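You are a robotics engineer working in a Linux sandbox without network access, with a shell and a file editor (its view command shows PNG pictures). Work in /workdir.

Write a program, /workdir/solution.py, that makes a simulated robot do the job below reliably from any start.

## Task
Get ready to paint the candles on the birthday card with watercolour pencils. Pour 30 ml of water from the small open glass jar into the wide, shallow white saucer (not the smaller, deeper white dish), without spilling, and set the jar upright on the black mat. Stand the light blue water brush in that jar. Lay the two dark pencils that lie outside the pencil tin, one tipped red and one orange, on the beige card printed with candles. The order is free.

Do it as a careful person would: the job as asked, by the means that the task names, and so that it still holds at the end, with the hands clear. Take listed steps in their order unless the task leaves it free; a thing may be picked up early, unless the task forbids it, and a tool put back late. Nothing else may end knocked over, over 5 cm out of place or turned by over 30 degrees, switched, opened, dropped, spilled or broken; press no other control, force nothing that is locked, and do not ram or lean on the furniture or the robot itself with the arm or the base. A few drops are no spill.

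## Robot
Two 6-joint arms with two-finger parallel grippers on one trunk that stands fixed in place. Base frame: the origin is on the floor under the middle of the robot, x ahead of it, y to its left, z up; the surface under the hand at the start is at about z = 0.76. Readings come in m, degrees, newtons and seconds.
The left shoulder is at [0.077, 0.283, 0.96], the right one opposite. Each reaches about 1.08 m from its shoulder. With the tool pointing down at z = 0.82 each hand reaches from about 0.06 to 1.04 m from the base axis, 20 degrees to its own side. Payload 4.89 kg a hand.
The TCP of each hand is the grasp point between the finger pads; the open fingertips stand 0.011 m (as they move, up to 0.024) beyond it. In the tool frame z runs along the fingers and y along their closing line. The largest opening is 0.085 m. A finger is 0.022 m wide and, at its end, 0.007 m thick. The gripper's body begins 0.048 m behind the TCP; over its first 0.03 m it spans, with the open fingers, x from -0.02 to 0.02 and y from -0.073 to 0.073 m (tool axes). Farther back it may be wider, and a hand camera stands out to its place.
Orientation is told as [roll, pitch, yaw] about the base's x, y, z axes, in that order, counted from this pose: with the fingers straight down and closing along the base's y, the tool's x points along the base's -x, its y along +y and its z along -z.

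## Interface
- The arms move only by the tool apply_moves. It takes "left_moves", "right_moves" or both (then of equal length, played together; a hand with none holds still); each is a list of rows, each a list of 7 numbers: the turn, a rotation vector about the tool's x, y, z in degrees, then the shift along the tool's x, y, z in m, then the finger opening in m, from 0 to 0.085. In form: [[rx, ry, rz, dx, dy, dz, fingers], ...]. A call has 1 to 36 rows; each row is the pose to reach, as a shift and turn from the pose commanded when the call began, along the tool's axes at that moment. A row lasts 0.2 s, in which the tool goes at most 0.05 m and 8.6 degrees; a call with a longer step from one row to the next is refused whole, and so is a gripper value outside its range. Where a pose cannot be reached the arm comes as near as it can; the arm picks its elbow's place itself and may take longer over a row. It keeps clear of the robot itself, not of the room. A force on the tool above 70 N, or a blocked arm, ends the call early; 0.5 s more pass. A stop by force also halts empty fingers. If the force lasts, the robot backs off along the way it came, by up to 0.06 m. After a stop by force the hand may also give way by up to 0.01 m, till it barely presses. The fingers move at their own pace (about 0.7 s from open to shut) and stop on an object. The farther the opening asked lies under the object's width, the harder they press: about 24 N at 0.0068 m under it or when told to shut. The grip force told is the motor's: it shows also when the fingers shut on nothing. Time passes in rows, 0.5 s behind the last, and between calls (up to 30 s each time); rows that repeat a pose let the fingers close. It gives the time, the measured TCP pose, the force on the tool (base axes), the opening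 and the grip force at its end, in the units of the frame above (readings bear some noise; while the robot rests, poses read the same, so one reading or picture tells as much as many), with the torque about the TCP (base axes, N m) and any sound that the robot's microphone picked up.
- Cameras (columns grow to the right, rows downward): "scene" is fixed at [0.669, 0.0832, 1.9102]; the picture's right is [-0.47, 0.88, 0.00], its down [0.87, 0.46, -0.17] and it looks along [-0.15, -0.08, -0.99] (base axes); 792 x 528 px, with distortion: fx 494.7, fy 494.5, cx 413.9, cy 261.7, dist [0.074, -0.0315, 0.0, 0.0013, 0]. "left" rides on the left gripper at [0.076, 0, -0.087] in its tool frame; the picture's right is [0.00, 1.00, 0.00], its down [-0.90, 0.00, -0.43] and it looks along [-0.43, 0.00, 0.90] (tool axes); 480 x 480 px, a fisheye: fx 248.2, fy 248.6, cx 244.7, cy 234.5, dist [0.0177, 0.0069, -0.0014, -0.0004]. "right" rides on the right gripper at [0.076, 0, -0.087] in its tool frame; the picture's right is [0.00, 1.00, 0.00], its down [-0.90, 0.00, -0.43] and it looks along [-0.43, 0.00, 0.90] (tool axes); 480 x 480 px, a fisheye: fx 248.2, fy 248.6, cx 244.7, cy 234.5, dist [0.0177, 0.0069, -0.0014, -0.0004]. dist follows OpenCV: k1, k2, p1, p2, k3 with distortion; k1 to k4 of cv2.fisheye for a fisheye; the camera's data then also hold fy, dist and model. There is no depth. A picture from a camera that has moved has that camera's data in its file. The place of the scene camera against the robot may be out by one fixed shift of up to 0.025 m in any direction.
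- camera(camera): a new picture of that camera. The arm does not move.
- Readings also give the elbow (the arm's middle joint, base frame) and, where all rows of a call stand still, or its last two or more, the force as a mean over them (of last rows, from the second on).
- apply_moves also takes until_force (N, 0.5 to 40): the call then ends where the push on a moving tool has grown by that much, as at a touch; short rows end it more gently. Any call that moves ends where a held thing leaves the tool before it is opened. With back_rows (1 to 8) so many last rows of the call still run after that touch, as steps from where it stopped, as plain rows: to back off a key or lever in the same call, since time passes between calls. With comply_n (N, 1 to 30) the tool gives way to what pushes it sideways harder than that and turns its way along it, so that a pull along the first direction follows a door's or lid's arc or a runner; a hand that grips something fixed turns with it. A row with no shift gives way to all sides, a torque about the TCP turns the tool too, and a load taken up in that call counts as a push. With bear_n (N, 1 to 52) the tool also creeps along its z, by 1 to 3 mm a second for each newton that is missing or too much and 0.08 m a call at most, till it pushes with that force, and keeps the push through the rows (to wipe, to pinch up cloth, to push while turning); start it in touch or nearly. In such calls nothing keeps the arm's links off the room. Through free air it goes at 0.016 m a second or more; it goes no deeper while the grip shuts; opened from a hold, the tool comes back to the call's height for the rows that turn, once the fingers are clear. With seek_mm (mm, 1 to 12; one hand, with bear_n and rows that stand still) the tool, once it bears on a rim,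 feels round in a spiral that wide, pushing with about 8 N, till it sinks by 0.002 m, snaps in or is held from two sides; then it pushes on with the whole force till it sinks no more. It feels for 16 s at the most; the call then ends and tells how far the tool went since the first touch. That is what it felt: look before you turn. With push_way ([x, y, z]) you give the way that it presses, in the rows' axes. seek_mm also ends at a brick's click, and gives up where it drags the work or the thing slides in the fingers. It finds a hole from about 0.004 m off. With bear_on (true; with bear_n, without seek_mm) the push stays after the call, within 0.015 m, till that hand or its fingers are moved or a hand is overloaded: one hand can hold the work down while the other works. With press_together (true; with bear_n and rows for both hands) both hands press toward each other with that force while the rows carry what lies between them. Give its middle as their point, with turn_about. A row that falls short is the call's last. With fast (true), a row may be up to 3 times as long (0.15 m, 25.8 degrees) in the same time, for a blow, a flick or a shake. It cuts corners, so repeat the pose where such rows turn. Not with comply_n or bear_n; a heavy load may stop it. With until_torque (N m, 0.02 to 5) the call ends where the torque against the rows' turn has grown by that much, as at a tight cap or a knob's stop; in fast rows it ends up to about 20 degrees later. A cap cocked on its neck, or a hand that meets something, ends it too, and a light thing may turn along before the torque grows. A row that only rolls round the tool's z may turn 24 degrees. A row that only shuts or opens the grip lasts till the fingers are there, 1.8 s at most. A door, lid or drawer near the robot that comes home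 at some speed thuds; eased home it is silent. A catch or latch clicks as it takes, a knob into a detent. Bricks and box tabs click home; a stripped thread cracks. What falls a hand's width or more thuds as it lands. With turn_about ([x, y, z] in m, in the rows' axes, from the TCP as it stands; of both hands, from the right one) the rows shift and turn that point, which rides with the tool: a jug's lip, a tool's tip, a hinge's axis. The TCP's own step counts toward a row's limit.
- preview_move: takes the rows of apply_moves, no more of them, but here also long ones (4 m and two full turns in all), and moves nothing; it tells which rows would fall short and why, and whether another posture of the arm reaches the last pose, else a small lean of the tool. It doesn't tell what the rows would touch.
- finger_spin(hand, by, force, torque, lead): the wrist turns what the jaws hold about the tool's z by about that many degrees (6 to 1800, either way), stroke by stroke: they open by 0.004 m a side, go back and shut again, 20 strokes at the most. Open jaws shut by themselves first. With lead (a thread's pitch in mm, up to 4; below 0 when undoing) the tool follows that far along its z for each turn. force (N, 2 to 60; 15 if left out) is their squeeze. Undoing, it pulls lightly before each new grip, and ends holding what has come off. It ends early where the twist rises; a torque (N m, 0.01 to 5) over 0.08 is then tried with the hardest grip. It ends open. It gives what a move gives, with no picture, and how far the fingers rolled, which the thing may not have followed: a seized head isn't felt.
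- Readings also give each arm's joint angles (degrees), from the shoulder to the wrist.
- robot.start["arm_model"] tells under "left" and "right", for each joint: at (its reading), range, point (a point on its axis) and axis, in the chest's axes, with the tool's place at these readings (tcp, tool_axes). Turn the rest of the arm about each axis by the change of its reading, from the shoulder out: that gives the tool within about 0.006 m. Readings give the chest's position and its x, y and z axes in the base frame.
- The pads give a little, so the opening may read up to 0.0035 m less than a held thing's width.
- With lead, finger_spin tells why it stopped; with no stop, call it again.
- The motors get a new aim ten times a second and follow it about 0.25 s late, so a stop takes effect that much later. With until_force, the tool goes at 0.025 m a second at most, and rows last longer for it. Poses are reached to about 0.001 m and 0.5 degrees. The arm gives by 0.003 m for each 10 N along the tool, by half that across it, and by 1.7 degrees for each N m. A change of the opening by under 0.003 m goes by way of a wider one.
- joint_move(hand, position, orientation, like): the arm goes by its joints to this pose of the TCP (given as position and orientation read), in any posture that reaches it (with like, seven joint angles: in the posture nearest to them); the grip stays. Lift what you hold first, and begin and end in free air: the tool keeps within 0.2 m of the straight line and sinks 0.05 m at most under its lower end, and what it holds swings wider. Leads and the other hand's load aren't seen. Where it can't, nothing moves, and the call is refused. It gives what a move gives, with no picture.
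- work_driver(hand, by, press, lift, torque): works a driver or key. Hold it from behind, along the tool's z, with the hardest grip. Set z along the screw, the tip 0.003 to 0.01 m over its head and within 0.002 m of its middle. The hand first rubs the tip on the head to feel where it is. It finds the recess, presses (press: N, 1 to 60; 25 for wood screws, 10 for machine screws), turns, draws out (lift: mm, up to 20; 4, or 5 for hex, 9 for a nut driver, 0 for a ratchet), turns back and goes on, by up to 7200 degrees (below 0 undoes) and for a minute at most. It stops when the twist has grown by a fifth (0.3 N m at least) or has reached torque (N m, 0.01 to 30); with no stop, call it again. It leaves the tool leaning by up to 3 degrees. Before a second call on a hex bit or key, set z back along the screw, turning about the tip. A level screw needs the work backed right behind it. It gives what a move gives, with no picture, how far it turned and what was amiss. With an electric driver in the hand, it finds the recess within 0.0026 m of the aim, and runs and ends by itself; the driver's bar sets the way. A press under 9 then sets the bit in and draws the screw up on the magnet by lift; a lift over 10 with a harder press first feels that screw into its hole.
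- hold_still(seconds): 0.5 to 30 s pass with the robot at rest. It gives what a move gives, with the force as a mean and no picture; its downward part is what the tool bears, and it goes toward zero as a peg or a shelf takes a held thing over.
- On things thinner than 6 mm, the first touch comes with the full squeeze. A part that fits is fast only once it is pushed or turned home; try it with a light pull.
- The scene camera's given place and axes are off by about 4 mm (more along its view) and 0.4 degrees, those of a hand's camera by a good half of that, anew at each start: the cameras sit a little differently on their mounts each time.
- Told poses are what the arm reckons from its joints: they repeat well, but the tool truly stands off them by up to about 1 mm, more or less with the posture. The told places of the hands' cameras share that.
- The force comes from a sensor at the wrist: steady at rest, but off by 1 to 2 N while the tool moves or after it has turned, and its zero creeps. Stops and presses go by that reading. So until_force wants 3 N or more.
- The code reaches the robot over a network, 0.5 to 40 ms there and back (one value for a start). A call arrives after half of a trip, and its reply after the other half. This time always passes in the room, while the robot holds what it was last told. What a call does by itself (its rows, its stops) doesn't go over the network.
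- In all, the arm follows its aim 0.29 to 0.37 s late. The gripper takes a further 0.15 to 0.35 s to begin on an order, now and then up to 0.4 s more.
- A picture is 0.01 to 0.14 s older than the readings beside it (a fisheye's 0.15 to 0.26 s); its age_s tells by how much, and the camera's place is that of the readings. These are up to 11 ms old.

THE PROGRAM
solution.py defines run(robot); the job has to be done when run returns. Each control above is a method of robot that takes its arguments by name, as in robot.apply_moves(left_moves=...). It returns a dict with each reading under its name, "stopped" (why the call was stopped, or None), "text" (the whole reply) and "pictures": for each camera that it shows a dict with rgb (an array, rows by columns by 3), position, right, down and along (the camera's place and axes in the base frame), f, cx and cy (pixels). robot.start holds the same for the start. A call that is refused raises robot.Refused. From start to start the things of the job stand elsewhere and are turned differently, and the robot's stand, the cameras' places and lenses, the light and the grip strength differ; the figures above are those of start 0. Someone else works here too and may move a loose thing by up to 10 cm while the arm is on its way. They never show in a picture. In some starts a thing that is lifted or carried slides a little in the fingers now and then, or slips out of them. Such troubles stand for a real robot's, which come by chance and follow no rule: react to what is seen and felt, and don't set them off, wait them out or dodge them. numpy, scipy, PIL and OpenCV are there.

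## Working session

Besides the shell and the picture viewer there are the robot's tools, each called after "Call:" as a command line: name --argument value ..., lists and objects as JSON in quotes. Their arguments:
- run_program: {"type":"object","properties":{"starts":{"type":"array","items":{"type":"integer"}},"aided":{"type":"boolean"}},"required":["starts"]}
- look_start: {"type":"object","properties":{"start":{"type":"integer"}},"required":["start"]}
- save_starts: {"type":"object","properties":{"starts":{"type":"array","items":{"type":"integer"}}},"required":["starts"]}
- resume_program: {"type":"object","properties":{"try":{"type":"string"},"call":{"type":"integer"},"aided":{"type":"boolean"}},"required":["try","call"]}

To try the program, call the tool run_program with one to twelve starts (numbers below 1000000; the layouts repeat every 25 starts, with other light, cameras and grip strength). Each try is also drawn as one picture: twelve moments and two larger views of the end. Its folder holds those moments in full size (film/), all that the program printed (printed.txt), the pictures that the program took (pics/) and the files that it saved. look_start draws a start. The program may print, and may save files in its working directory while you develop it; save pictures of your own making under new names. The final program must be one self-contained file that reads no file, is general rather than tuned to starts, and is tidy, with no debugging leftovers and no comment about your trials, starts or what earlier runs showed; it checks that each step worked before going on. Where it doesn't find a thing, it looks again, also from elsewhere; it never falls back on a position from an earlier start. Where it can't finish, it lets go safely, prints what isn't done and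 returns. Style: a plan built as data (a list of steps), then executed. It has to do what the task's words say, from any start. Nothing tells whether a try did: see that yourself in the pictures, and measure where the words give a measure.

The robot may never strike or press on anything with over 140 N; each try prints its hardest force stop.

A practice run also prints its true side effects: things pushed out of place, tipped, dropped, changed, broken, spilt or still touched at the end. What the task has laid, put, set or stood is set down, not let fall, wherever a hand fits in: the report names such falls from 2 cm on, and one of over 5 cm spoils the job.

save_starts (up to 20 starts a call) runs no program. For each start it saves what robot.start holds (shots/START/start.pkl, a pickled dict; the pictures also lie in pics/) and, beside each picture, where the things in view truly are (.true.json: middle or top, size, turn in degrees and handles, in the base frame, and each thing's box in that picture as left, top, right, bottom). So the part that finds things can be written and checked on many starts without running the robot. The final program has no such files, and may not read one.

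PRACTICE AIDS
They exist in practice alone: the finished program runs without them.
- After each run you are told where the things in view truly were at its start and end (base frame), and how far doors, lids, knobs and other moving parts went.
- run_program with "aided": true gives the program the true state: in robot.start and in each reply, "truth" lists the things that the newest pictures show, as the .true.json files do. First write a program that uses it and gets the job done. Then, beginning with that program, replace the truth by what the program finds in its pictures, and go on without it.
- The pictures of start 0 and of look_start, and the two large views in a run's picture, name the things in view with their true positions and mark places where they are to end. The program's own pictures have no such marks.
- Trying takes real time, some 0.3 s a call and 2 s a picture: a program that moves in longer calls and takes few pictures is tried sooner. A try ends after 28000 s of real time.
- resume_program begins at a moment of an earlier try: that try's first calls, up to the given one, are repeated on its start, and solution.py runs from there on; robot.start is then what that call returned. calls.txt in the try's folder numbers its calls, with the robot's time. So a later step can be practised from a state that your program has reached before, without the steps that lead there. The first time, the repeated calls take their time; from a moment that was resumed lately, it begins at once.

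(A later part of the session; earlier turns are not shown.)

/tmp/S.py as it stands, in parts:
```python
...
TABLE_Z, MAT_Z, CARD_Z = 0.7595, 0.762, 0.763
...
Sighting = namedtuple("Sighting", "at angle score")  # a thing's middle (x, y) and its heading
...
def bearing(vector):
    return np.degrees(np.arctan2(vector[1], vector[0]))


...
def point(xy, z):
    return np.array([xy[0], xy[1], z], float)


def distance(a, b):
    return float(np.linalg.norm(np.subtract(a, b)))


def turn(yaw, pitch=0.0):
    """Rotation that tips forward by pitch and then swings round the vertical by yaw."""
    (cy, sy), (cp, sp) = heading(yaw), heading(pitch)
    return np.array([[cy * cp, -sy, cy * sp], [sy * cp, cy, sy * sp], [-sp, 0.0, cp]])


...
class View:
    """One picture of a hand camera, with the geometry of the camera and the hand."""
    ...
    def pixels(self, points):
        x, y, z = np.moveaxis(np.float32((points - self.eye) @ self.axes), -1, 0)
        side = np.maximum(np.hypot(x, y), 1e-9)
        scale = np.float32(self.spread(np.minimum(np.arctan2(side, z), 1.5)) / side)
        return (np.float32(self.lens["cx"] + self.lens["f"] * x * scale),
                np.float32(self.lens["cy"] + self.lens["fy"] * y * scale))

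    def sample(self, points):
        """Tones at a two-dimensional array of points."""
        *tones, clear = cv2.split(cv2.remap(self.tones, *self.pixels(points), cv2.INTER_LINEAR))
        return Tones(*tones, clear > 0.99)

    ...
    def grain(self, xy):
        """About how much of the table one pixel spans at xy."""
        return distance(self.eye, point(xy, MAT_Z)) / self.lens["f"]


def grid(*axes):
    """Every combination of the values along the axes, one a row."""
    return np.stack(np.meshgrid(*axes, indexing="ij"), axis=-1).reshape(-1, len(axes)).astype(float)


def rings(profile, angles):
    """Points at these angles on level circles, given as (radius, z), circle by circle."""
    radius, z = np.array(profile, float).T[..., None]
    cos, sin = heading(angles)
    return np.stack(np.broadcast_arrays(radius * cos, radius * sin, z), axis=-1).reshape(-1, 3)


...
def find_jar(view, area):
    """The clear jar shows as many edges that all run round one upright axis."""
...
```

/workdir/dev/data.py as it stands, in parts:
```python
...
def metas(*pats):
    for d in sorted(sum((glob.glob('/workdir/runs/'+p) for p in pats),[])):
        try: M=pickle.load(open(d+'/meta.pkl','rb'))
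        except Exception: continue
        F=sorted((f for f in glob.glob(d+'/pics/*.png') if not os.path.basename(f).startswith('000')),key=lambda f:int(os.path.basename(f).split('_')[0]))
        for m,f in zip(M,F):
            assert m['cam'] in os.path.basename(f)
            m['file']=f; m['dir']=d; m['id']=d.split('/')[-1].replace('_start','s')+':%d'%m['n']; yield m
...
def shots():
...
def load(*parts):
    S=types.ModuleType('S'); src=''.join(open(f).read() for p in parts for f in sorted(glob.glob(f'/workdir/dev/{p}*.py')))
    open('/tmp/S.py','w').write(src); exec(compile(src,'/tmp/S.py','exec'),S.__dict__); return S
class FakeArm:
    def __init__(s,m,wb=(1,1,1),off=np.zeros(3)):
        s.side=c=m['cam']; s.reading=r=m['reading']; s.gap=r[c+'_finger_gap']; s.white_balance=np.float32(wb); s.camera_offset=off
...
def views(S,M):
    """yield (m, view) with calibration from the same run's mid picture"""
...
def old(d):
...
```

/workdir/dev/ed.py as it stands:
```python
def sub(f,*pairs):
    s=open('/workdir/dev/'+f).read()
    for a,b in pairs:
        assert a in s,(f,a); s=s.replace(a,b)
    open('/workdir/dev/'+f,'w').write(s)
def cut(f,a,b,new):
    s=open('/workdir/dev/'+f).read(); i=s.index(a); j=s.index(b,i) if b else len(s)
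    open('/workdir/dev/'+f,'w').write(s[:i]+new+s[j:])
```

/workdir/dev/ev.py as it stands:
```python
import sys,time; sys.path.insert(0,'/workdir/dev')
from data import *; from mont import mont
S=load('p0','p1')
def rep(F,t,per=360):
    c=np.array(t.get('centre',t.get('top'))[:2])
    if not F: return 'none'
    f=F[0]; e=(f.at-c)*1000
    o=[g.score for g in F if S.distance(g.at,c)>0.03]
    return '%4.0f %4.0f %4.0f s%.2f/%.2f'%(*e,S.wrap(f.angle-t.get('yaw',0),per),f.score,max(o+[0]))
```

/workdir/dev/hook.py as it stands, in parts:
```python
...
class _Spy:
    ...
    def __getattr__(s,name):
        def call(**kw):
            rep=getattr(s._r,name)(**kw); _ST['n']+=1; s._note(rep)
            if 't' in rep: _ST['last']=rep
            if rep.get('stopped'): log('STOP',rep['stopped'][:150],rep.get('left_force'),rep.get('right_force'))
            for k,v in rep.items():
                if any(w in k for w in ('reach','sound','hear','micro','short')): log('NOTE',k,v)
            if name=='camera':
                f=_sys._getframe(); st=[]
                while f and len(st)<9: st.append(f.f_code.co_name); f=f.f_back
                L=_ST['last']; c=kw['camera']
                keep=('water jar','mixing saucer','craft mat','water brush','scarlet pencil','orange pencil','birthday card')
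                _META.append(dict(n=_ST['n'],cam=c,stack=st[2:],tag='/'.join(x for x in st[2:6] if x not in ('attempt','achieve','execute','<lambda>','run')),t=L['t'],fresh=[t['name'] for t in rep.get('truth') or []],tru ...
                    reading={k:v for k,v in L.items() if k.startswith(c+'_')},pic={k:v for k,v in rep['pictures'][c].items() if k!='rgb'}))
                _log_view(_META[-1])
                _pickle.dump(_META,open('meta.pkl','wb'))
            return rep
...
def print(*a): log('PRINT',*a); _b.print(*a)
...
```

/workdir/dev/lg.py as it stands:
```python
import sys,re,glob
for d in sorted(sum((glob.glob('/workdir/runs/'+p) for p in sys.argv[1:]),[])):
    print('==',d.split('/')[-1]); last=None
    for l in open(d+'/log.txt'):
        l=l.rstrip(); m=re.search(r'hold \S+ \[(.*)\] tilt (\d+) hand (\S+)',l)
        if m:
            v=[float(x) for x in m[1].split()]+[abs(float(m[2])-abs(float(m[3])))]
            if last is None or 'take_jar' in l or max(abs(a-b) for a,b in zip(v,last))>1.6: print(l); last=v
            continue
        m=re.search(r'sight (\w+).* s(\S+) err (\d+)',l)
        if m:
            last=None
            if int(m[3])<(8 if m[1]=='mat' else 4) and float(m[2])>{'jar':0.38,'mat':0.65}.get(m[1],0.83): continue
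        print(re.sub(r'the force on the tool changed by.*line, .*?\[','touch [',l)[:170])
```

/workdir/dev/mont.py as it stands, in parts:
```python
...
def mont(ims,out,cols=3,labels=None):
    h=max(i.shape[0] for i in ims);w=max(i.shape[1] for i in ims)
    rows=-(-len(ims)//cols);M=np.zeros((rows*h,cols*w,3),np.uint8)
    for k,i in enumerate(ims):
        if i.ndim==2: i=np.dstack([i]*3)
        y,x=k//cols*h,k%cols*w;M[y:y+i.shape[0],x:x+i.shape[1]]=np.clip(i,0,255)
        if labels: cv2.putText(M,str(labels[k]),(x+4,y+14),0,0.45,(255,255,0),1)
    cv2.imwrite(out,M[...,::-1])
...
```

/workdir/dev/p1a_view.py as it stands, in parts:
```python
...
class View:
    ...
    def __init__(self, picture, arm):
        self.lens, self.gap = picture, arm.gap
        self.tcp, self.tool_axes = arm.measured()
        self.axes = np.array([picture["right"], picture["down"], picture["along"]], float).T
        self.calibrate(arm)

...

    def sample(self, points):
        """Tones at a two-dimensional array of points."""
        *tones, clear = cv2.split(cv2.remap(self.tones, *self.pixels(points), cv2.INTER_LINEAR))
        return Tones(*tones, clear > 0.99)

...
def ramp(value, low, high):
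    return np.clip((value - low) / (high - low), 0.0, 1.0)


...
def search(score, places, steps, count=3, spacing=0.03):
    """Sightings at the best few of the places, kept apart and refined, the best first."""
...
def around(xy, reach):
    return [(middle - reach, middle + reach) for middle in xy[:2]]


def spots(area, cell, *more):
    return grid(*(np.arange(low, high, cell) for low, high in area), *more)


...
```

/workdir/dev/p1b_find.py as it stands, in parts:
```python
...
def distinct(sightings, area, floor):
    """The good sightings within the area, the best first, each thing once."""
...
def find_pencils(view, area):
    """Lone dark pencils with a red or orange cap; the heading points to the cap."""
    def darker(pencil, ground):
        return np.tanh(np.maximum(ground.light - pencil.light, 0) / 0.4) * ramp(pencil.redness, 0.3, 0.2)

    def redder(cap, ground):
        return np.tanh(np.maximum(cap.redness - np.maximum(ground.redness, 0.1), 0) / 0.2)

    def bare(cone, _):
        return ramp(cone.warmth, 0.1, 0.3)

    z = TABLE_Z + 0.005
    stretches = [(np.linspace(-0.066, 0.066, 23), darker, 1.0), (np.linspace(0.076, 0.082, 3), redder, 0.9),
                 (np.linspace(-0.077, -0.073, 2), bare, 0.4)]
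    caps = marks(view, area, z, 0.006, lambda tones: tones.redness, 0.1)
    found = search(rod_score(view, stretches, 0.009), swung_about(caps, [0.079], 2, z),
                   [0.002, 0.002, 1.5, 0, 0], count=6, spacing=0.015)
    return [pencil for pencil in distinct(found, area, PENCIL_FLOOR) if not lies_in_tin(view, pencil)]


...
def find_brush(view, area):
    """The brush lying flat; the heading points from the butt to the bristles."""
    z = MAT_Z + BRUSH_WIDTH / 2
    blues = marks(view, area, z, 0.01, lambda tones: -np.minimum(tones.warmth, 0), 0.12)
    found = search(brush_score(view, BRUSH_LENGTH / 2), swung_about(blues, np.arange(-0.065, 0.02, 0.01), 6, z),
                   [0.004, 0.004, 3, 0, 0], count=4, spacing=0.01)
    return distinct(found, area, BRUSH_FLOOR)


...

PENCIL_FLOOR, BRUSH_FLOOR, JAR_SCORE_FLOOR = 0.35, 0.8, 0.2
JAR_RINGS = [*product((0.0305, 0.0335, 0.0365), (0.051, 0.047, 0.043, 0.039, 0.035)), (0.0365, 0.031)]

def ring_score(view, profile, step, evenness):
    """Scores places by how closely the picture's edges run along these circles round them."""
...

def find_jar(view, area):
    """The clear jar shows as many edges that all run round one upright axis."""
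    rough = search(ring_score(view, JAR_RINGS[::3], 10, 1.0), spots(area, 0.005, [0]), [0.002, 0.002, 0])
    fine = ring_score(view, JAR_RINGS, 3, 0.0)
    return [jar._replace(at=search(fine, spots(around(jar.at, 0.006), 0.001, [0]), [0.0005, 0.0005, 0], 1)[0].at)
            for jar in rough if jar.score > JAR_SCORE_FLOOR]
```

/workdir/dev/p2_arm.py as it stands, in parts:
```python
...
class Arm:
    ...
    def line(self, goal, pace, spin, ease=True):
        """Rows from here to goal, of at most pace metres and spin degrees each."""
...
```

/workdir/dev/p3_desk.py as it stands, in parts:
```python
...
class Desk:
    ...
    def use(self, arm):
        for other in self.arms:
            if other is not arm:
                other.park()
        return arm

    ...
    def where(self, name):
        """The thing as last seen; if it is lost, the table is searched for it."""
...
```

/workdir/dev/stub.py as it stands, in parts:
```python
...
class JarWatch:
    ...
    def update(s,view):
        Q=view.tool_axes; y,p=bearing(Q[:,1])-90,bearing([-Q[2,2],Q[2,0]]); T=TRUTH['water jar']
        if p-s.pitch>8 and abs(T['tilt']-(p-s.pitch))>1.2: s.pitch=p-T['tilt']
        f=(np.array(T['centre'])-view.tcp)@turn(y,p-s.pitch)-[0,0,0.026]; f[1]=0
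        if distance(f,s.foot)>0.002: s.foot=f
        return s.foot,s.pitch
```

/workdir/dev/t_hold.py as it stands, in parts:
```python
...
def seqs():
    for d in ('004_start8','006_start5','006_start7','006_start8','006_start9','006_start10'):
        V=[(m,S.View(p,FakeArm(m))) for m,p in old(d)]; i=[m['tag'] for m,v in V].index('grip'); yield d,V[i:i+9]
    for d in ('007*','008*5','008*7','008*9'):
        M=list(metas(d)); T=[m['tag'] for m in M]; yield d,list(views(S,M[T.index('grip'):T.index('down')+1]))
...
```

View /workdir/v/m.png

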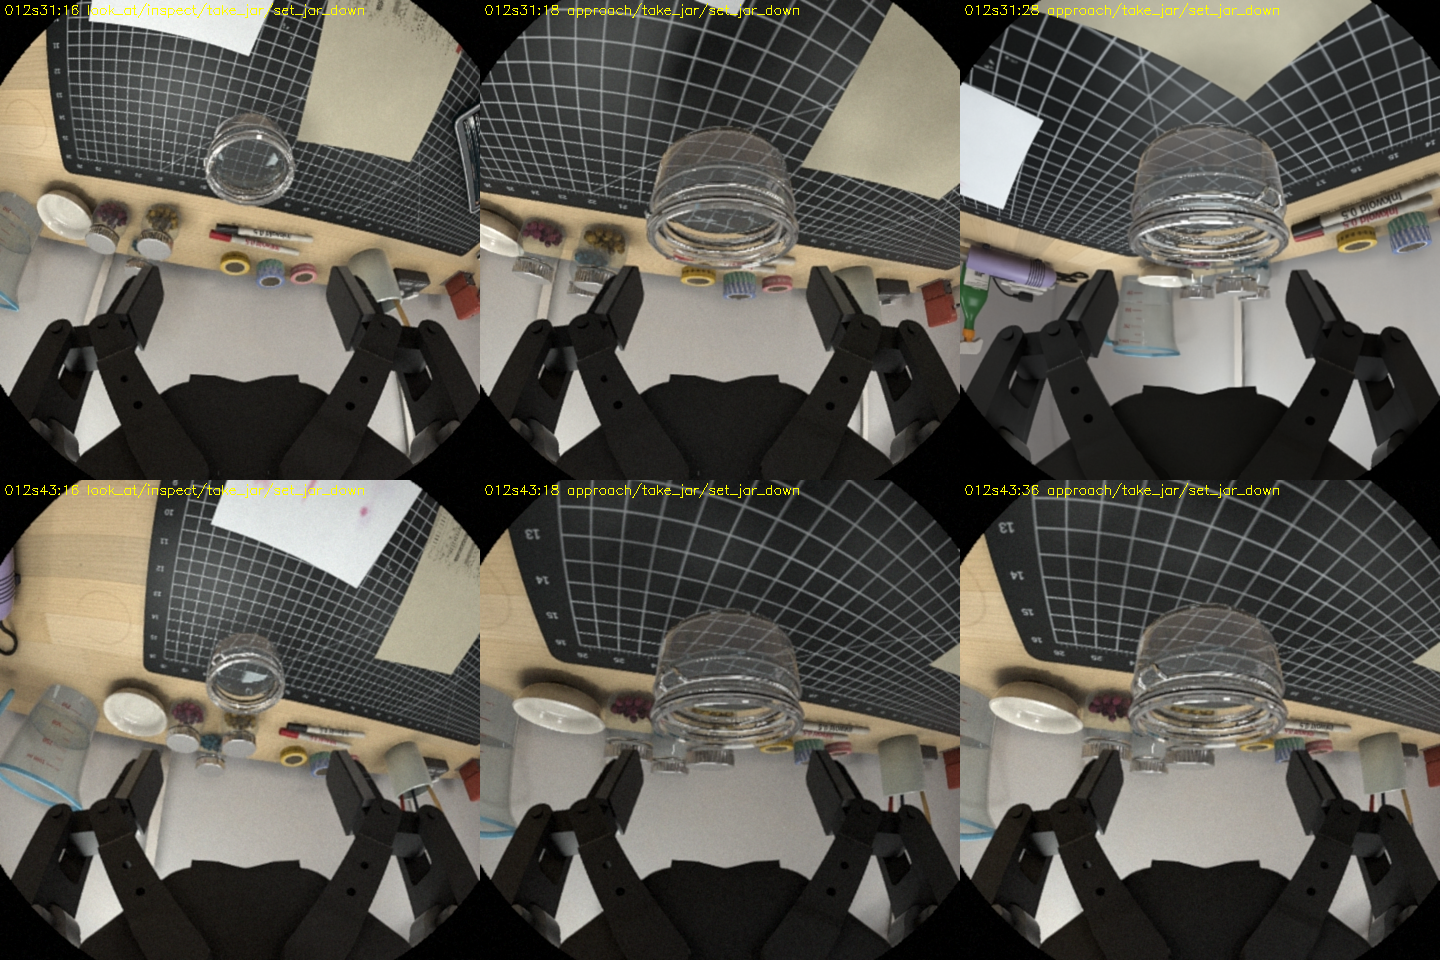

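```bash
cd /workdir; cat > dev/t.py <<'E'
from ev import *
S.JAR_SCORE_FLOOR=0.15
M=[m for m in metas('010*','011*','012*') if m['tag'].startswith(('survey','look_at')) and (m['n']<75 or (m['n']<110 and '012' not in m['id']))]+[m for m in shots() if m['cam']!='scene']
print(len(M)); out=[]
for m,v in views(S,M):
    T=m['truth'].get('water jar')
    if not T: continue
    for f in S.find_jar(v,[(0.3,1.2),(-0.5,0.7)]):
        out.append((m,f.at,f.score,S.distance(f.at,T['centre'][:2])))
pickle.dump(out,open('/tmp/jarc.pkl','wb'))
F=sorted([o for o in out if o[3]>0.015],key=lambda o:-o[2])[:36]; G=sorted([o for o in out if o[3]<=0.015],key=lambda o:o[2])
print(len(out),len(G),np.round([o[2] for o in G],2))
ims=[];lab=[]
for m,at,sc,e in F+G[:48:2]:
    v=next(views(S,[m]))[1]; x,y=np.mgrid[0.07:-0.07:140j,0.07:-0.07:140j]
    ims.append(cv2.remap(v.rgb,*v.pixels(np.dstack([x+at[0],y+at[1],0*x+0.81])),cv2.INTER_LINEAR)); lab.append('%.2f %s'%(sc,m['id'][2:]))
mont(ims,'/workdir/v/m.png',12,lab)
E
time python dev/t.py
```

```text
192
363 99 [0.15 0.17 0.17 0.17 0.19 0.19 0.21 0.21 0.22 0.22 0.22 0.24 0.25 0.26
 0.27 0.27 0.27 0.28 0.28 0.28 0.28 0.29 0.29 0.3  0.31 0.32 0.33 0.33
 0.33 0.33 0.34 0.34 0.34 0.34 0.35 0.35 0.35 0.35 0.35 0.36 0.36 0.37
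 0.38 0.38 0.38 0.38 0.38 0.39 0.39 0.39 0.4  0.4  0.4  0.4  0.4  0.41
 0.41 0.41 0.42 0.42 0.43 0.43 0.44 0.46 0.46 0.46 0.46 0.47 0.47 0.47
 0.48 0.48 0.48 0.49 0.49 0.5  0.51 0.51 0.51 0.51 0.51 0.52 0.53 0.53
 0.55 0.55 0.56 0.56 0.56 0.57 0.57 0.57 0.57 0.57 0.57 0.58 0.58 0.58
 0.61]
real	6m2.582s
user	5m34.505s
sys	0m23.696s
```

View /workdir/v/m.png

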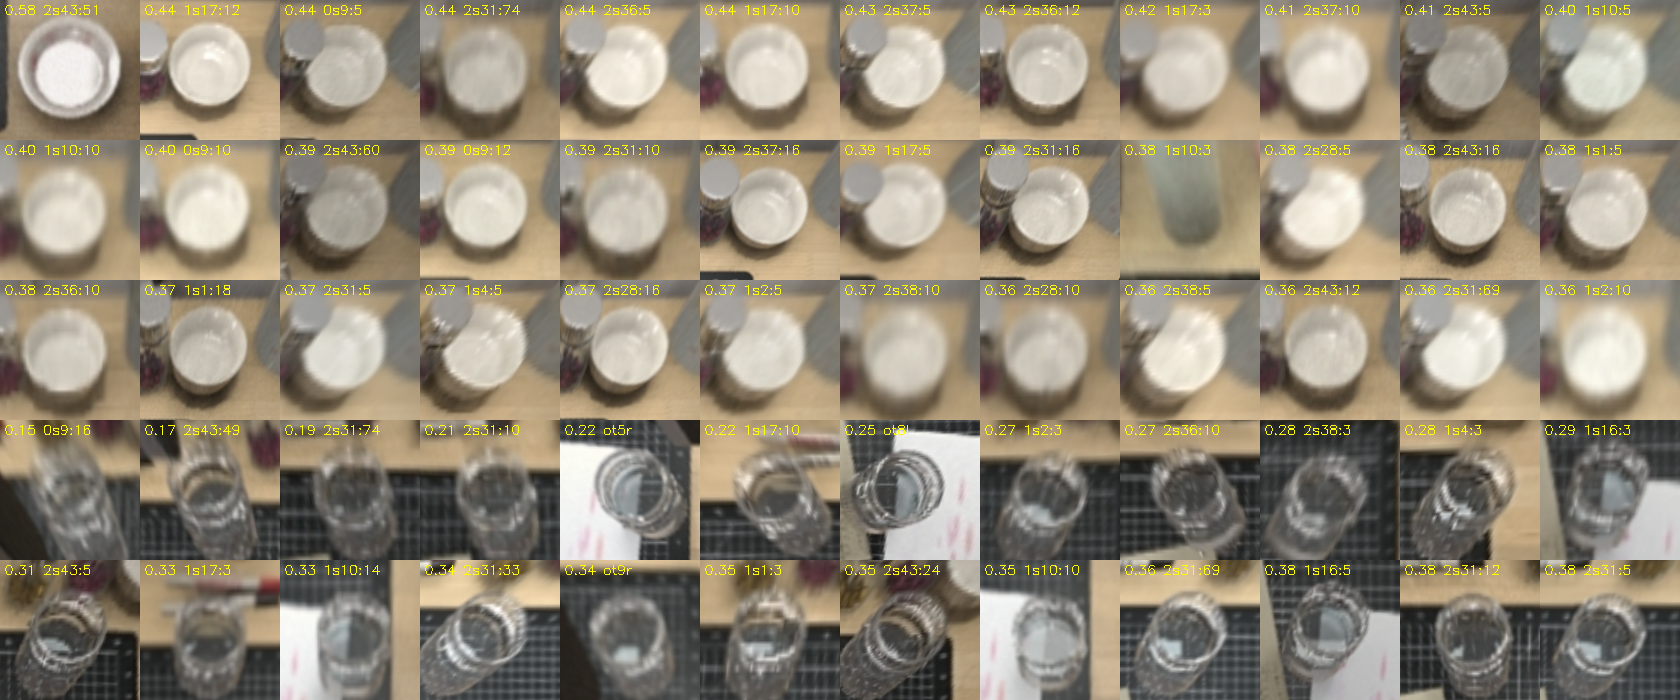

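```bash
cd /workdir; cat > dev/t.py <<'E'
from ev import *
out=pickle.load(open('/tmp/jarc.pkl','rb')); out=[o for o in out if o[2]>0.2]
R=[];last=None
shape=S.rings(S.JAR_RINGS,np.arange(0,360,5))+[0,0,S.MAT_Z]
for m,at,sc,e in out:
    if m['id']!=last:
        v=next(views(S,[m]))[1]; last=m['id']; L=v.tones[...,0]
        hp=np.abs(cv2.GaussianBlur(L,(0,0),0.7)-cv2.GaussianBlur(L,(0,0),2))
        Ls=cv2.GaussianBlur(L,(0,0),0.6); K=np.ones((5,5),np.uint8)
        oc=cv2.morphologyEx(Ls,cv2.MORPH_CLOSE,K)-cv2.morphologyEx(Ls,cv2.MORPH_OPEN,K)
    P=v.pixels((shape+[*at,0])[None])
    a=cv2.remap(hp,*P,cv2.INTER_LINEAR); b=cv2.remap(oc,*P,cv2.INTER_LINEAR); t=v.sample((shape+[*at,0])[None])
    R.append((e<0.015,sc,np.median(a),np.median(b),np.percentile(b,25),np.median(t.warmth),v.grain(at)*1000,e))
R=np.array(R); pickle.dump(R,open('/tmp/jarR.pkl','wb'))
import matplotlib; matplotlib.use('Agg'); import matplotlib.pyplot as P
f,A=P.subplots(1,4,figsize=(16,4))
for a,k in zip(A,(2,3,5,6)): a.scatter(R[:,1],R[:,k],c=np.where(R[:,0],'g',np.where(R[:,7]<0.06,'b','r')),s=9)
P.savefig('/workdir/v/m.png')
E
time python dev/t.py
```

```text
Traceback (most recent call last):
  File "/workdir/dev/t.py", line 15, in <module>
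    import matplotlib; matplotlib.use('Agg'); import matplotlib.pyplot as P
    ^^^^^^^^^^^^^^^^^
ModuleNotFoundError: No module named 'matplotlib'

real	0m21.447s
user	0m19.069s
sys	0m2.184s
```

View /workdir/v/m.png

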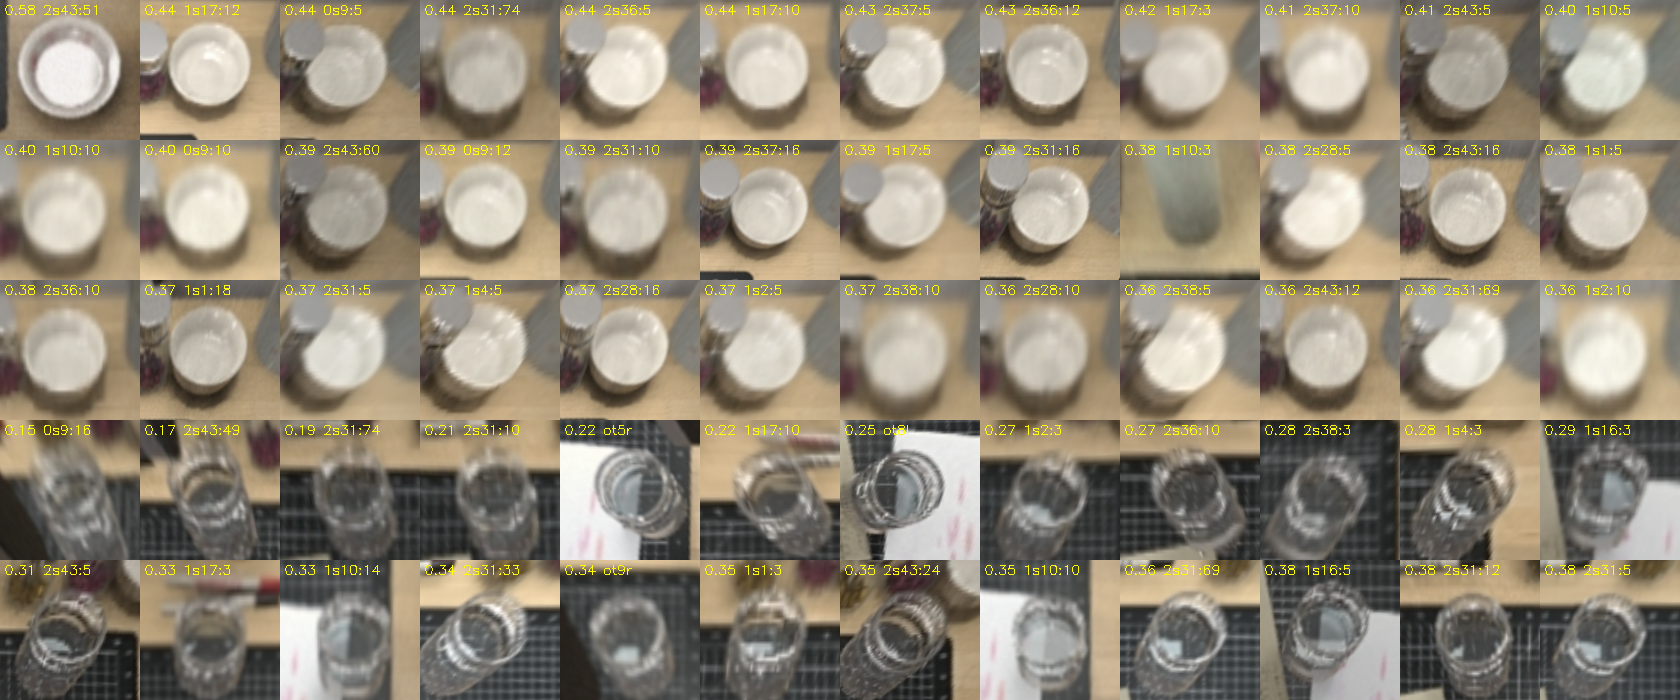

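```bash
cd /workdir; python - <<'E'
import pickle,numpy as np
np.set_printoptions(precision=3,suppress=True,linewidth=150)
R=pickle.load(open('/tmp/jarR.pkl','rb')); out=[o for o in pickle.load(open('/tmp/jarc.pkl','rb')) if o[2]>0.2]
T=R[:,0]>0
for k in (2,3,4,5,6): print(k,np.percentile(R[T,k],[0,5,25,50,100]),np.percentile(R[~T,k],[0,50,75,95,100]))
for r,o in zip(R,out):
    if (not r[0] and r[3]>0.06) or (r[0] and r[3]<0.1): print(o[0]['id'],o[1],r)
E
```

```text
2 [0.046 0.052 0.064 0.076 0.113] [0.012 0.046 0.061 0.122 0.144]
3 [0.069 0.092 0.124 0.158 0.299] [0.004 0.028 0.064 0.314 0.409]
4 [0.027 0.042 0.064 0.09  0.201] [0.    0.008 0.024 0.202 0.321]
5 [-0.011  0.018  0.034  0.049  0.12 ] [-0.043  0.111  0.286  0.378  0.425]
6 [0.949 0.952 1.528 1.924 2.843] [0.905 2.334 2.749 2.911 3.202]
010s9:3 [ 0.898 -0.286] [0.    0.216 0.109 0.142 0.055 0.354 2.992 0.244]
010s9:3 [ 0.592 -0.16 ] [0.    0.204 0.044 0.081 0.043 0.144 2.248 0.28 ]
010s9:5 [ 0.907 -0.272] [0.    0.209 0.128 0.133 0.042 0.361 2.451 0.233]
010s9:7 [0.55 0.43] [ 0.     0.244  0.118  0.301  0.203 -0.016  1.837  0.562]
010s9:7 [0.55  0.485] [ 0.     0.235  0.122  0.408  0.321 -0.014  1.883  0.609]
010s9:7 [ 0.578 -0.142] [0.    0.217 0.044 0.09  0.049 0.144 2.757 0.285]
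010s9:12 [ 0.848 -0.049] [1.    0.468 0.053 0.095 0.035 0.022 1.528 0.002]
011s1:3 [ 0.684 -0.096] [0.    0.216 0.044 0.077 0.043 0.132 2.167 0.355]
011s1:10 [ 0.827 -0.311] [0.    0.251 0.112 0.086 0.014 0.422 2.27  0.412]
011s1:16 [0.943 0.031] [0.    0.202 0.062 0.124 0.07  0.07  1.874 0.066]
011s10:3 [ 0.82  -0.132] [1.    0.34  0.046 0.09  0.045 0.055 2.479 0.011]
011s10:5 [ 1.004 -0.323] [0.    0.252 0.069 0.099 0.042 0.311 2.764 0.276]
011s10:10 [ 0.825 -0.399] [0.    0.218 0.093 0.065 0.006 0.418 2.387 0.278]
011s10:12 [ 0.815 -0.12 ] [1.    0.561 0.052 0.069 0.027 0.039 1.486 0.001]
011s16:12 [0.951 0.023] [1.    0.349 0.054 0.082 0.04  0.039 1.748 0.005]
011s17:3 [0.886 0.162] [1.    0.326 0.051 0.092 0.032 0.106 2.271 0.004]
011s17:3 [ 0.856 -0.287] [0.    0.257 0.061 0.067 0.025 0.36  2.89  0.454]
011s2:5 [0.916 0.276] [ 0.     0.211  0.119  0.391  0.297 -0.024  1.691  0.322]
011s2:102 [0.693 0.239] [1.    0.511 0.056 0.093 0.046 0.034 0.96  0.002]
011s4:5 [ 1.003 -0.368] [0.    0.27  0.138 0.135 0.07  0.356 2.876 0.212]
011s4:93 [0.68  0.177] [1.    0.513 0.057 0.093 0.052 0.056 0.964 0.001]
012s28:5 [ 0.997 -0.364] [0.    0.241 0.066 0.085 0.044 0.344 2.854 0.319]
012s31:5 [ 1.002 -0.364] [0.    0.254 0.075 0.095 0.049 0.317 2.865 0.357]
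012s31:40 [ 1.003 -0.367] [0.    0.254 0.077 0.082 0.038 0.353 2.288 0.363]
012s31:42 [ 0.617 -0.287] [0.    0.211 0.041 0.062 0.029 0.142 1.991 0.467]
012s31:60 [ 0.616 -0.285] [0.    0.207 0.039 0.068 0.033 0.136 1.858 0.466]
012s31:69 [ 1.003 -0.367] [0.    0.263 0.081 0.093 0.047 0.314 2.874 0.362]
012s36:5 [ 0.95  -0.269] [0.    0.229 0.088 0.089 0.039 0.347 2.495 0.401]
012s37:3 [ 0.637 -0.203] [0.    0.231 0.043 0.078 0.041 0.135 2.379 0.383]
012s37:5 [ 0.955 -0.314] [0.    0.247 0.109 0.123 0.051 0.348 2.646 0.288]
012s37:12 [ 0.978 -0.025] [1.    0.465 0.055 0.1   0.043 0.104 1.791 0.003]
012s38:3 [0.876 0.23 ] [ 0.     0.251  0.121  0.392  0.251 -0.043  2.27   0.344]
012s38:12 [ 1.171 -0.098] [0.    0.201 0.047 0.061 0.016 0.276 2.369 0.199]
012s43:3 [ 0.681 -0.157] [0.    0.205 0.049 0.092 0.043 0.14  2.319 0.368]
012s43:10 [ 0.826 -0.354] [0.    0.234 0.105 0.074 0.013 0.425 2.316 0.397]
012s43:22 [ 0.683 -0.143] [0.    0.222 0.045 0.091 0.048 0.139 2.325 0.361]
012s43:40 [ 0.674 -0.157] [0.    0.203 0.043 0.077 0.038 0.137 1.971 0.375]
shot1l [ 0.69  -0.084] [0.    0.229 0.042 0.077 0.043 0.134 2.481 0.345]
shot2l [0.816 0.282] [ 0.     0.216  0.118  0.354  0.248 -0.039  2.385  0.359]
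shot2r [ 0.972 -0.044] [1.    0.406 0.065 0.08  0.031 0.053 2.771 0.003]
shot7l [0.594 0.209] [ 0.     0.261  0.115  0.273  0.165 -0.022  1.801  0.482]
shot7l [0.595 0.278] [ 0.     0.257  0.119  0.308  0.184 -0.021  1.807  0.545]
shot7l [0.595 0.34 ] [ 0.     0.245  0.124  0.392  0.315 -0.021  1.848  0.604]
shot10l [ 0.812 -0.103] [0.    0.257 0.068 0.155 0.101 0.071 2.698 0.018]
shot11l [0.605 0.423] [ 0.     0.257  0.129  0.314  0.179 -0.027  1.893  0.437]
shot11l [0.608 0.354] [ 0.     0.202  0.131  0.409  0.305 -0.027  1.923  0.392]
shot14l [0.643 0.278] [ 0.     0.208  0.102  0.327  0.255 -0.034  1.896  0.434]
```

```bash
cd /workdir; python - <<'E'
import sys; sys.path.insert(0,'dev')
from ed import *
cut('p1b_find.py','def find_jar',None,'''def glassiness(view, at):
    """From 0 to 1: whether the neck of a jar there is colourless and full of fine glints."""
    light, patch = cv2.GaussianBlur(view.tones[..., 0], (0, 0), 0.6), np.ones((5, 5), np.uint8)
    glints = cv2.morphologyEx(light, cv2.MORPH_CLOSE, patch) - cv2.morphologyEx(light, cv2.MORPH_OPEN, patch)
    neck = rings(JAR_RINGS, np.arange(0, 360, 5))[None] + point(at, MAT_Z)
    return (ramp(np.median(view.read(glints, neck)), 0.03, 0.07)
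            * ramp(np.median(view.sample(neck).warmth), 0.32, 0.22))


def find_jar(view, area):
    """The clear jar shows as many edges that all run round one upright axis."""
    rough, fine = ring_score(view, JAR_RINGS[::3], 10, 1.0), ring_score(view, JAR_RINGS, 3, 0.0)
    found = []
    for jar in search(rough, spots(area, 0.005, [0]), [0.002, 0.002, 0], count=5):
        at = search(fine, spots(around(jar.at, 0.006), 0.001, [0]), [0.0005, 0.0005, 0], count=1)[0].at
        found.append(Sighting(at, 0.0, jar.score * glassiness(view, at)))
    return distinct(found, area, floor=0.25)


''')
sub('p1a_view.py',('''    def sample(self, points):
        """Tones at a two-dimensional array of points."""
        *tones, clear = cv2.split(cv2.remap(self.tones, *self.pixels(points), cv2.INTER_LINEAR))
''','''    def read(self, image, points):
        """Values of an image of this picture's size at a two-dimensional array of points."""
        return cv2.remap(image, *self.pixels(points), cv2.INTER_LINEAR)

    def sample(self, points):
        *tones, clear = cv2.split(self.read(self.tones, points))
'''))
sub('p1b_find.py',('PENCIL_FLOOR, BRUSH_FLOOR, JAR_SCORE_FLOOR = 0.35, 0.8, 0.2\n',''),('PENCIL_FLOOR','floor=0.35'),('BRUSH_FLOOR','floor=0.8'))
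sub('hook.py',("            if 't' in rep:","            if _ST['n']>globals().get('LIMIT',420): raise SystemExit('too long')\n            if 't' in rep:"))
E
python dev/lg.py 012_start28 012_start36 012_start37 012_start38 | grep -v "hold rep" | cut -c1-120 | head -70
```

```text
== 012_start28
 14  21.6    4 sight jar 6 [ 0.956 -0.052] 0 s0.52 err 5 3.3s
 14  21.6    8 sight saucer 6 [ 0.669 -0.287] 0 s0.98 err 6 2.9s
 18  36.4   28 sight jar 1 [ 0.954 -0.05 ] 0 s0.52 err 4 0.1s
 31  58.8   65   hold set_jar_down [1. 1. 4.] tilt 0 hand 0.0 gap 0.0736 y60 p-25
 50  76.3  128 STOP stopped in row 15 (right hand): touch [-0.4, 0.0, 0.2] [-0.3, 0.3, -1.8]
 64  98.7  181   hold attempt [ 5. -0. -5.] tilt 0 hand 0.0 gap 0.074 y55 p-21
 86 134.6  294 STOP stopped in row 15 (right hand): touch [-0.3, -0.6, -0.7] [-0.4, -0.1, -1.2]
 96 147.3  318   hold attempt [-2.  0. -0.] tilt 0 hand 0.0 gap 0.0736 y55 p-31
 98 149.0  325   hold go [ -3.   0. -18.] tilt 2 hand 0.1 gap 0.074 y55 p-31
109 164.8  375   hold go [ -3.   1. -18.] tilt 26 hand 26.0 gap 0.074 y-0 p-5
115 175.0  406   hold go [ -4.   1. -18.] tilt 3 hand 0.3 gap 0.0733 y27 p-31
118 182.9  418 STOP stopped in row 14 (right hand): touch [0.2, 0.1, -0.4] [-0.1, -0.1, -1.7]
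122 187.1  426 sight jar 1 [0.673 0.172] 0 s0.44 err 5 0.1s
128 195.4  437   hold attempt [ 8.  0. -4.] tilt 0 hand 0.0 gap 0.0733 y55 p-24
150 230.4  550 STOP stopped in row 15 (right hand): touch [-0.2, 0.3, -0.4] [-0.2, 0.1, -1.4]
160 242.5  573   hold attempt [ 0.  0. -4.] tilt 0 hand 0.0 gap 0.0733 y55 p-26
181 274.8  643   hold go [ 0. -0. -5.] tilt 3 hand -0.1 gap 0.0724 y55 p-26
182 278.2  648 STOP stopped in row 14 (right hand): touch [0.0, 0.0, -0.6] [-0.1, -0.2, -1.5]
192 290.4  665   hold attempt [  7.  -1. -20.] tilt 0 hand 0.0 gap 0.0724 y55 p-21
196 295.4  677   hold go [  7.   1. -25.] tilt 3 hand -0.2 gap 0.0716 y37 p-21
202 304.8  696   hold go [  7.   2. -29.] tilt 4 hand -0.2 gap 0.0713 y55 p-21
203 307.9  699 STOP stopped in row 13 (right hand): touch [0.1, 0.2, 0.2] [0.2, 0.2, -1.5]
207 312.0  707 sight jar 1 [0.66  0.164] 0 s0.51 err 5 0.1s
213 320.1  720   hold attempt [  5.   1. -11.] tilt 0 hand 0.0 gap 0.0727 y55 p-23
215 321.8  724   hold go [  5.   0. -12.] tilt 3 hand 0.0 gap 0.0724 y55 p-23
219 328.3  743   hold go [  3.   0. -12.] tilt 4 hand 0.1 gap 0.0724 y18 p-23
224 337.8  760 STOP stopped in row 13 (right hand): touch [-0.1, 0.6, -0.5] [-0.1, 0.3, -1.4]
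234 350.1  780   hold attempt [ 3.  1. -0.] tilt 0 hand 0.0 gap 0.0724 y55 p-23
238 355.1  792   hold go [ 4.  0. -0.] tilt 3 hand 0.2 gap 0.0724 y37 p-23
254 385.8  877   hold go [ 4.  0. -0.] tilt 2 hand 2.1 gap 0.0724 y27 p-21
257 393.5  888 STOP stopped in row 13 (right hand): touch [-0.4, 0.3, 0.1] [0.2, 0.4, -2.3]
265 407.1  907 sight jar 1 [0.655 0.161] 0 s0.49 err 5 0.2s
271 415.5  921   hold attempt [5. 0. 2.] tilt 0 hand 0.0 gap 0.0724 y55 p-27
294 461.3 1033 STOP stopped in row 15 (right hand): touch [-0.2, 0.0, 0.5] [0.1, 0.5, 0.2]
308 483.4 1059   hold attempt [1. 0. 1.] tilt 0 hand 0.0 gap 0.0724 y55 p-33
328 522.8 1158   hold go [-3. -0. -2.] tilt 5 hand -0.0 gap 0.0724 y27 p-33
331 530.5 1174 STOP stopped in row 14 (right hand): touch [-0.4, 0.4, -0.1] [-0.2, 0.4, 1.1]
345 552.6 1204   hold attempt [3. 0. 3.] tilt 0 hand 0.0 gap 0.0724 y55 p-22
368 600.4 1348 STOP stopped in row 15 (right hand): touch [0.2, 0.2, 0.3] [0.0, 0.3, -1.5]
382 622.9 1382   hold attempt [ 4.  0. -3.] tilt 0 hand 0.0 gap 0.0724 y55 p-30
386 628.4 1396   hold go [ 13.   0. -26.] tilt 0 hand -0.2 gap 0.0724 y37 p-30
388 631.8 1406   hold go [ 23.   4. -28.] tilt 9 hand 0.1 gap 0.068 y18 p-30
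395 648.5 1463   hold go [ 23.   5. -29.] tilt 54 hand 53.9 gap 0.068 y-0 p24
402 665.1 1549   hold go [ 23.   5. -28.] tilt 9 hand -0.2 gap 0.068 y27 p-31
405 672.4 1562 STOP stopped in row 13 (right hand): touch [-0.2, -0.2, 0.2] [-0.1, 0.0, -0.1]
413 685.7 1581 sight jar 1 [0.642 0.159] 0 s0.45 err 4 0.2s
== 012_start36
 14  24.3    3 sight card 6 [0.795 0.183] 10 s0.90 err 6 2.5s
 14  24.3   10 sight brush 6 [0.659 0.172] 87 s0.97 err 4 0.9s
 32  66.7   79   hold set_jar_down [2. 0. 4.] tilt 0 hand 0.0 gap 0.0736 y55 p-25
 51  83.9  141 STOP stopped in row 14 (left hand): touch [-0.6, -0.1, -2.3] [0.4, 0.6, 0.1]
 66 115.0  199   hold attempt [3. 0. 6.] tilt 0 hand 0.0 gap 0.0736 y0 p-22
 88 150.8  331 STOP stopped in row 15 (right hand): touch [0.4, -0.9, 2.0] [0.0, 1.3, -1.9]
 98 162.6  349   hold attempt [ 2.  1. -3.] tilt 0 hand 0.0 gap 0.0736 y-0 p-24
120 198.3  442 STOP stopped in row 15 (right hand): touch [0.4, -0.3, 2.2] [0.6, -0.3, -1.4]
130 211.8  462   hold attempt [ 2.  1. -1.] tilt 0 hand 0.0 gap 0.0736 y0 p-28
152 247.6  571 STOP stopped in row 15 (right hand): touch [0.8, -1.0, 1.8] [0.7, 0.5, -1.2]
162 259.9  593   hold attempt [ 4.  1. -3.] tilt 0 hand 0.0 gap 0.0736 y-0 p-32
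184 295.7  675 STOP stopped in row 15 (right hand): touch [0.6, -1.6, 2.1] [-0.5, 0.6, -0.7]
194 308.1  692   hold attempt [  5.   1. -11.] tilt 0 hand 0.0 gap 0.074 y-0 p-20
205 326.7  723 STOP stopped in row 15 (right hand): touch [0.4, -0.9, 2.9] [0.4, 0.3, -1.5]
215 338.9  739   hold attempt [  3.   0. -17.] tilt 0 hand 0.0 gap 0.074 y-0 p-28
226 357.4  775 STOP stopped in row 15 (right hand): touch [1.0, -0.5, 3.0] [-0.2, 0.4, -1.5]
236 370.1  794   hold attempt [-3.  1.  2.] tilt 0 hand 0.0 gap 0.0736 y0 p-20
238 371.8  798   hold go [-1.  1.  2.] tilt 0 hand 0.0 gap 0.0736 y0 p-20
259 414.5  912 STOP stopped in row 15 (right hand): touch [0.5, -0.8, 2.2] [0.0, 0.4, -1.0]
273 436.8  941   hold attempt [-2.  0.  3.] tilt 0 hand 0.0 gap 0.0736 y0 p-18
296 483.4 1057 STOP stopped in row 15 (right hand): touch [1.3, -0.2, 2.8] [0.5, 0.3, -1.4]
310 505.4 1083   hold attempt [1. 1. 0.] tilt 0 hand 0.0 gap 0.0736 y0 p-31
```

```bash
cd /workdir; cat > dev/mkhold.py <<'E'
from ev import *
def pose(v):
    Q=v.tool_axes; return S.bearing(Q[:,1])-90,S.bearing([-Q[2,2],Q[2,0]])
def seqs():
    for d in ('004_start8','006_start9','006_start10'):
        V=[(m,S.View(p,FakeArm(m))) for m,p in old(d)]; i=[m['tag'] for m,v in V].index('grip'); yield from V[i:i+(9 if '006' in d else 2)]
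    for d in ('008*9',):
        M=list(metas(d)); T=[m['tag'] for m in M]; yield from views(S,M[T.index('grip'):T.index('down')+1])
    yield from views(S,[m for m in metas('010*','011*') if m['tag'].startswith('__init__') or m['tag'].startswith('check') and m['n']%6<2])
    yield from views(S,[m for m in metas('012*28','012*36','012*37','012*38') if m['tag'] in('grip','lift','carry','saucer','tilt')])
D=[]
for m,v in seqs():
    y,p=pose(v); T=m['truth']['water jar']; first=m['tag']=='grip' or m['tag'].startswith('__init__')
    if first: p0=p
    foot=(np.array(T['centre'])-v.tcp)@S.turn(y,p-p0)-[0,0,0.026]
    D.append(dict(id=m['id'],tag=m['tag'],first=first,yaw=y,pitch=p,p0=p0,foot=foot,tilt=T['tilt'],lens={k:x for k,x in v.lens.items() if k!='rgb'},eye=v.eye,axes=v.axes,tcp=v.tcp,tool_axes=v.tool_axes,gap=v.gap,tones=np.float16(v.tones[...,[0,3]])))
pickle.dump(D,open('/tmp/hold.pkl','wb')); print(len(D))
E
python dev/mkhold.py; cat > dev/hd.py <<'E'
from ev import *
D=pickle.load(open('/tmp/hold.pkl','rb'))
def V(d):
    v=S.View.__new__(S.View); v.__dict__.update({k:d[k] for k in('lens','eye','axes','tcp','tool_axes','gap')}); v.tones=np.float32(d['tones'][...,[0,0,0,1]]); return v
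def dog(v,a=0.8,b=2.5,k=0.06):
    L=np.ascontiguousarray(v.tones[...,0]); return np.tanh((cv2.GaussianBlur(L,(0,0),a)-cv2.GaussianBlur(L,(0,0),b))/k)
def world(d,pts,q):
    # q: dx dy dz (centre), pitch-upright, roll
    q=np.atleast_2d(q); R=Rotation.from_euler('ZYX',np.c_[q[:,0]*0+d['yaw'],d['pitch']-q[:,3],q[:,4]],degrees=True).as_matrix()
    return d['tcp']+(pts[None]+q[:,None,:3])@R.transpose(0,2,1)
BANDS=[(0,25),(25,50),(50,70),(70,90),(90,115),(115,145),(145,180)]
RS,ZS=np.arange(0.022,0.0441,0.0005),np.arange(0.060,-0.0061,-0.00025)
def maps(DD,Q):
    acc=0;acc2=0
    prof=S.grid(ZS,RS)[:,::-1]
    for d,q in zip(DD,Q):
        v=V(d); im=dog(v); row=[]
        for a,b in BANDS:
            ang=np.linspace(a,b,5); ang=180+np.r_[ang,-ang]
            row.append(v.read(im,world(d,S.rings(prof,ang),q).reshape(len(prof),-1,3)).mean(1).reshape(len(ZS),len(RS)))
        acc=acc+np.array(row)
    return acc/len(DD)
def draw(A):
    ims=[]
    for a in A:
        im=np.dstack([cv2.resize(np.float32(128+150*a),None,fx=5,fy=2.5,interpolation=cv2.INTER_LINEAR)]*3).clip(0,255).astype(np.uint8).copy()
        for z in range(0,61,10): cv2.putText(im,'-%d'%z,(0,(60-z)*10+4),0,0.4,(255,0,0),1)
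        for r in (25,30,35,40): cv2.line(im,((r-22)*10+2,20),((r-22)*10+2,30),(255,0,0))
        ims.append(im)
    mont(ims,'/workdir/v/m.png',7,[str(b) for b in BANDS])
E
cat > dev/t.py <<'E'
from hd import *
DD=[d for d in D if abs(d['tilt']-(d['pitch']-d['p0']))<1.1 and d['id'].startswith(('012s36','012s37','012s38'))][::2]; print(len(DD))
draw(maps(DD,[np.r_[d['foot'],d['p0'],0] for d in DD]))
E
time python dev/t.py
```

```text
458
113
real	0m12.562s
user	0m22.080s
sys	0m0.723s
```

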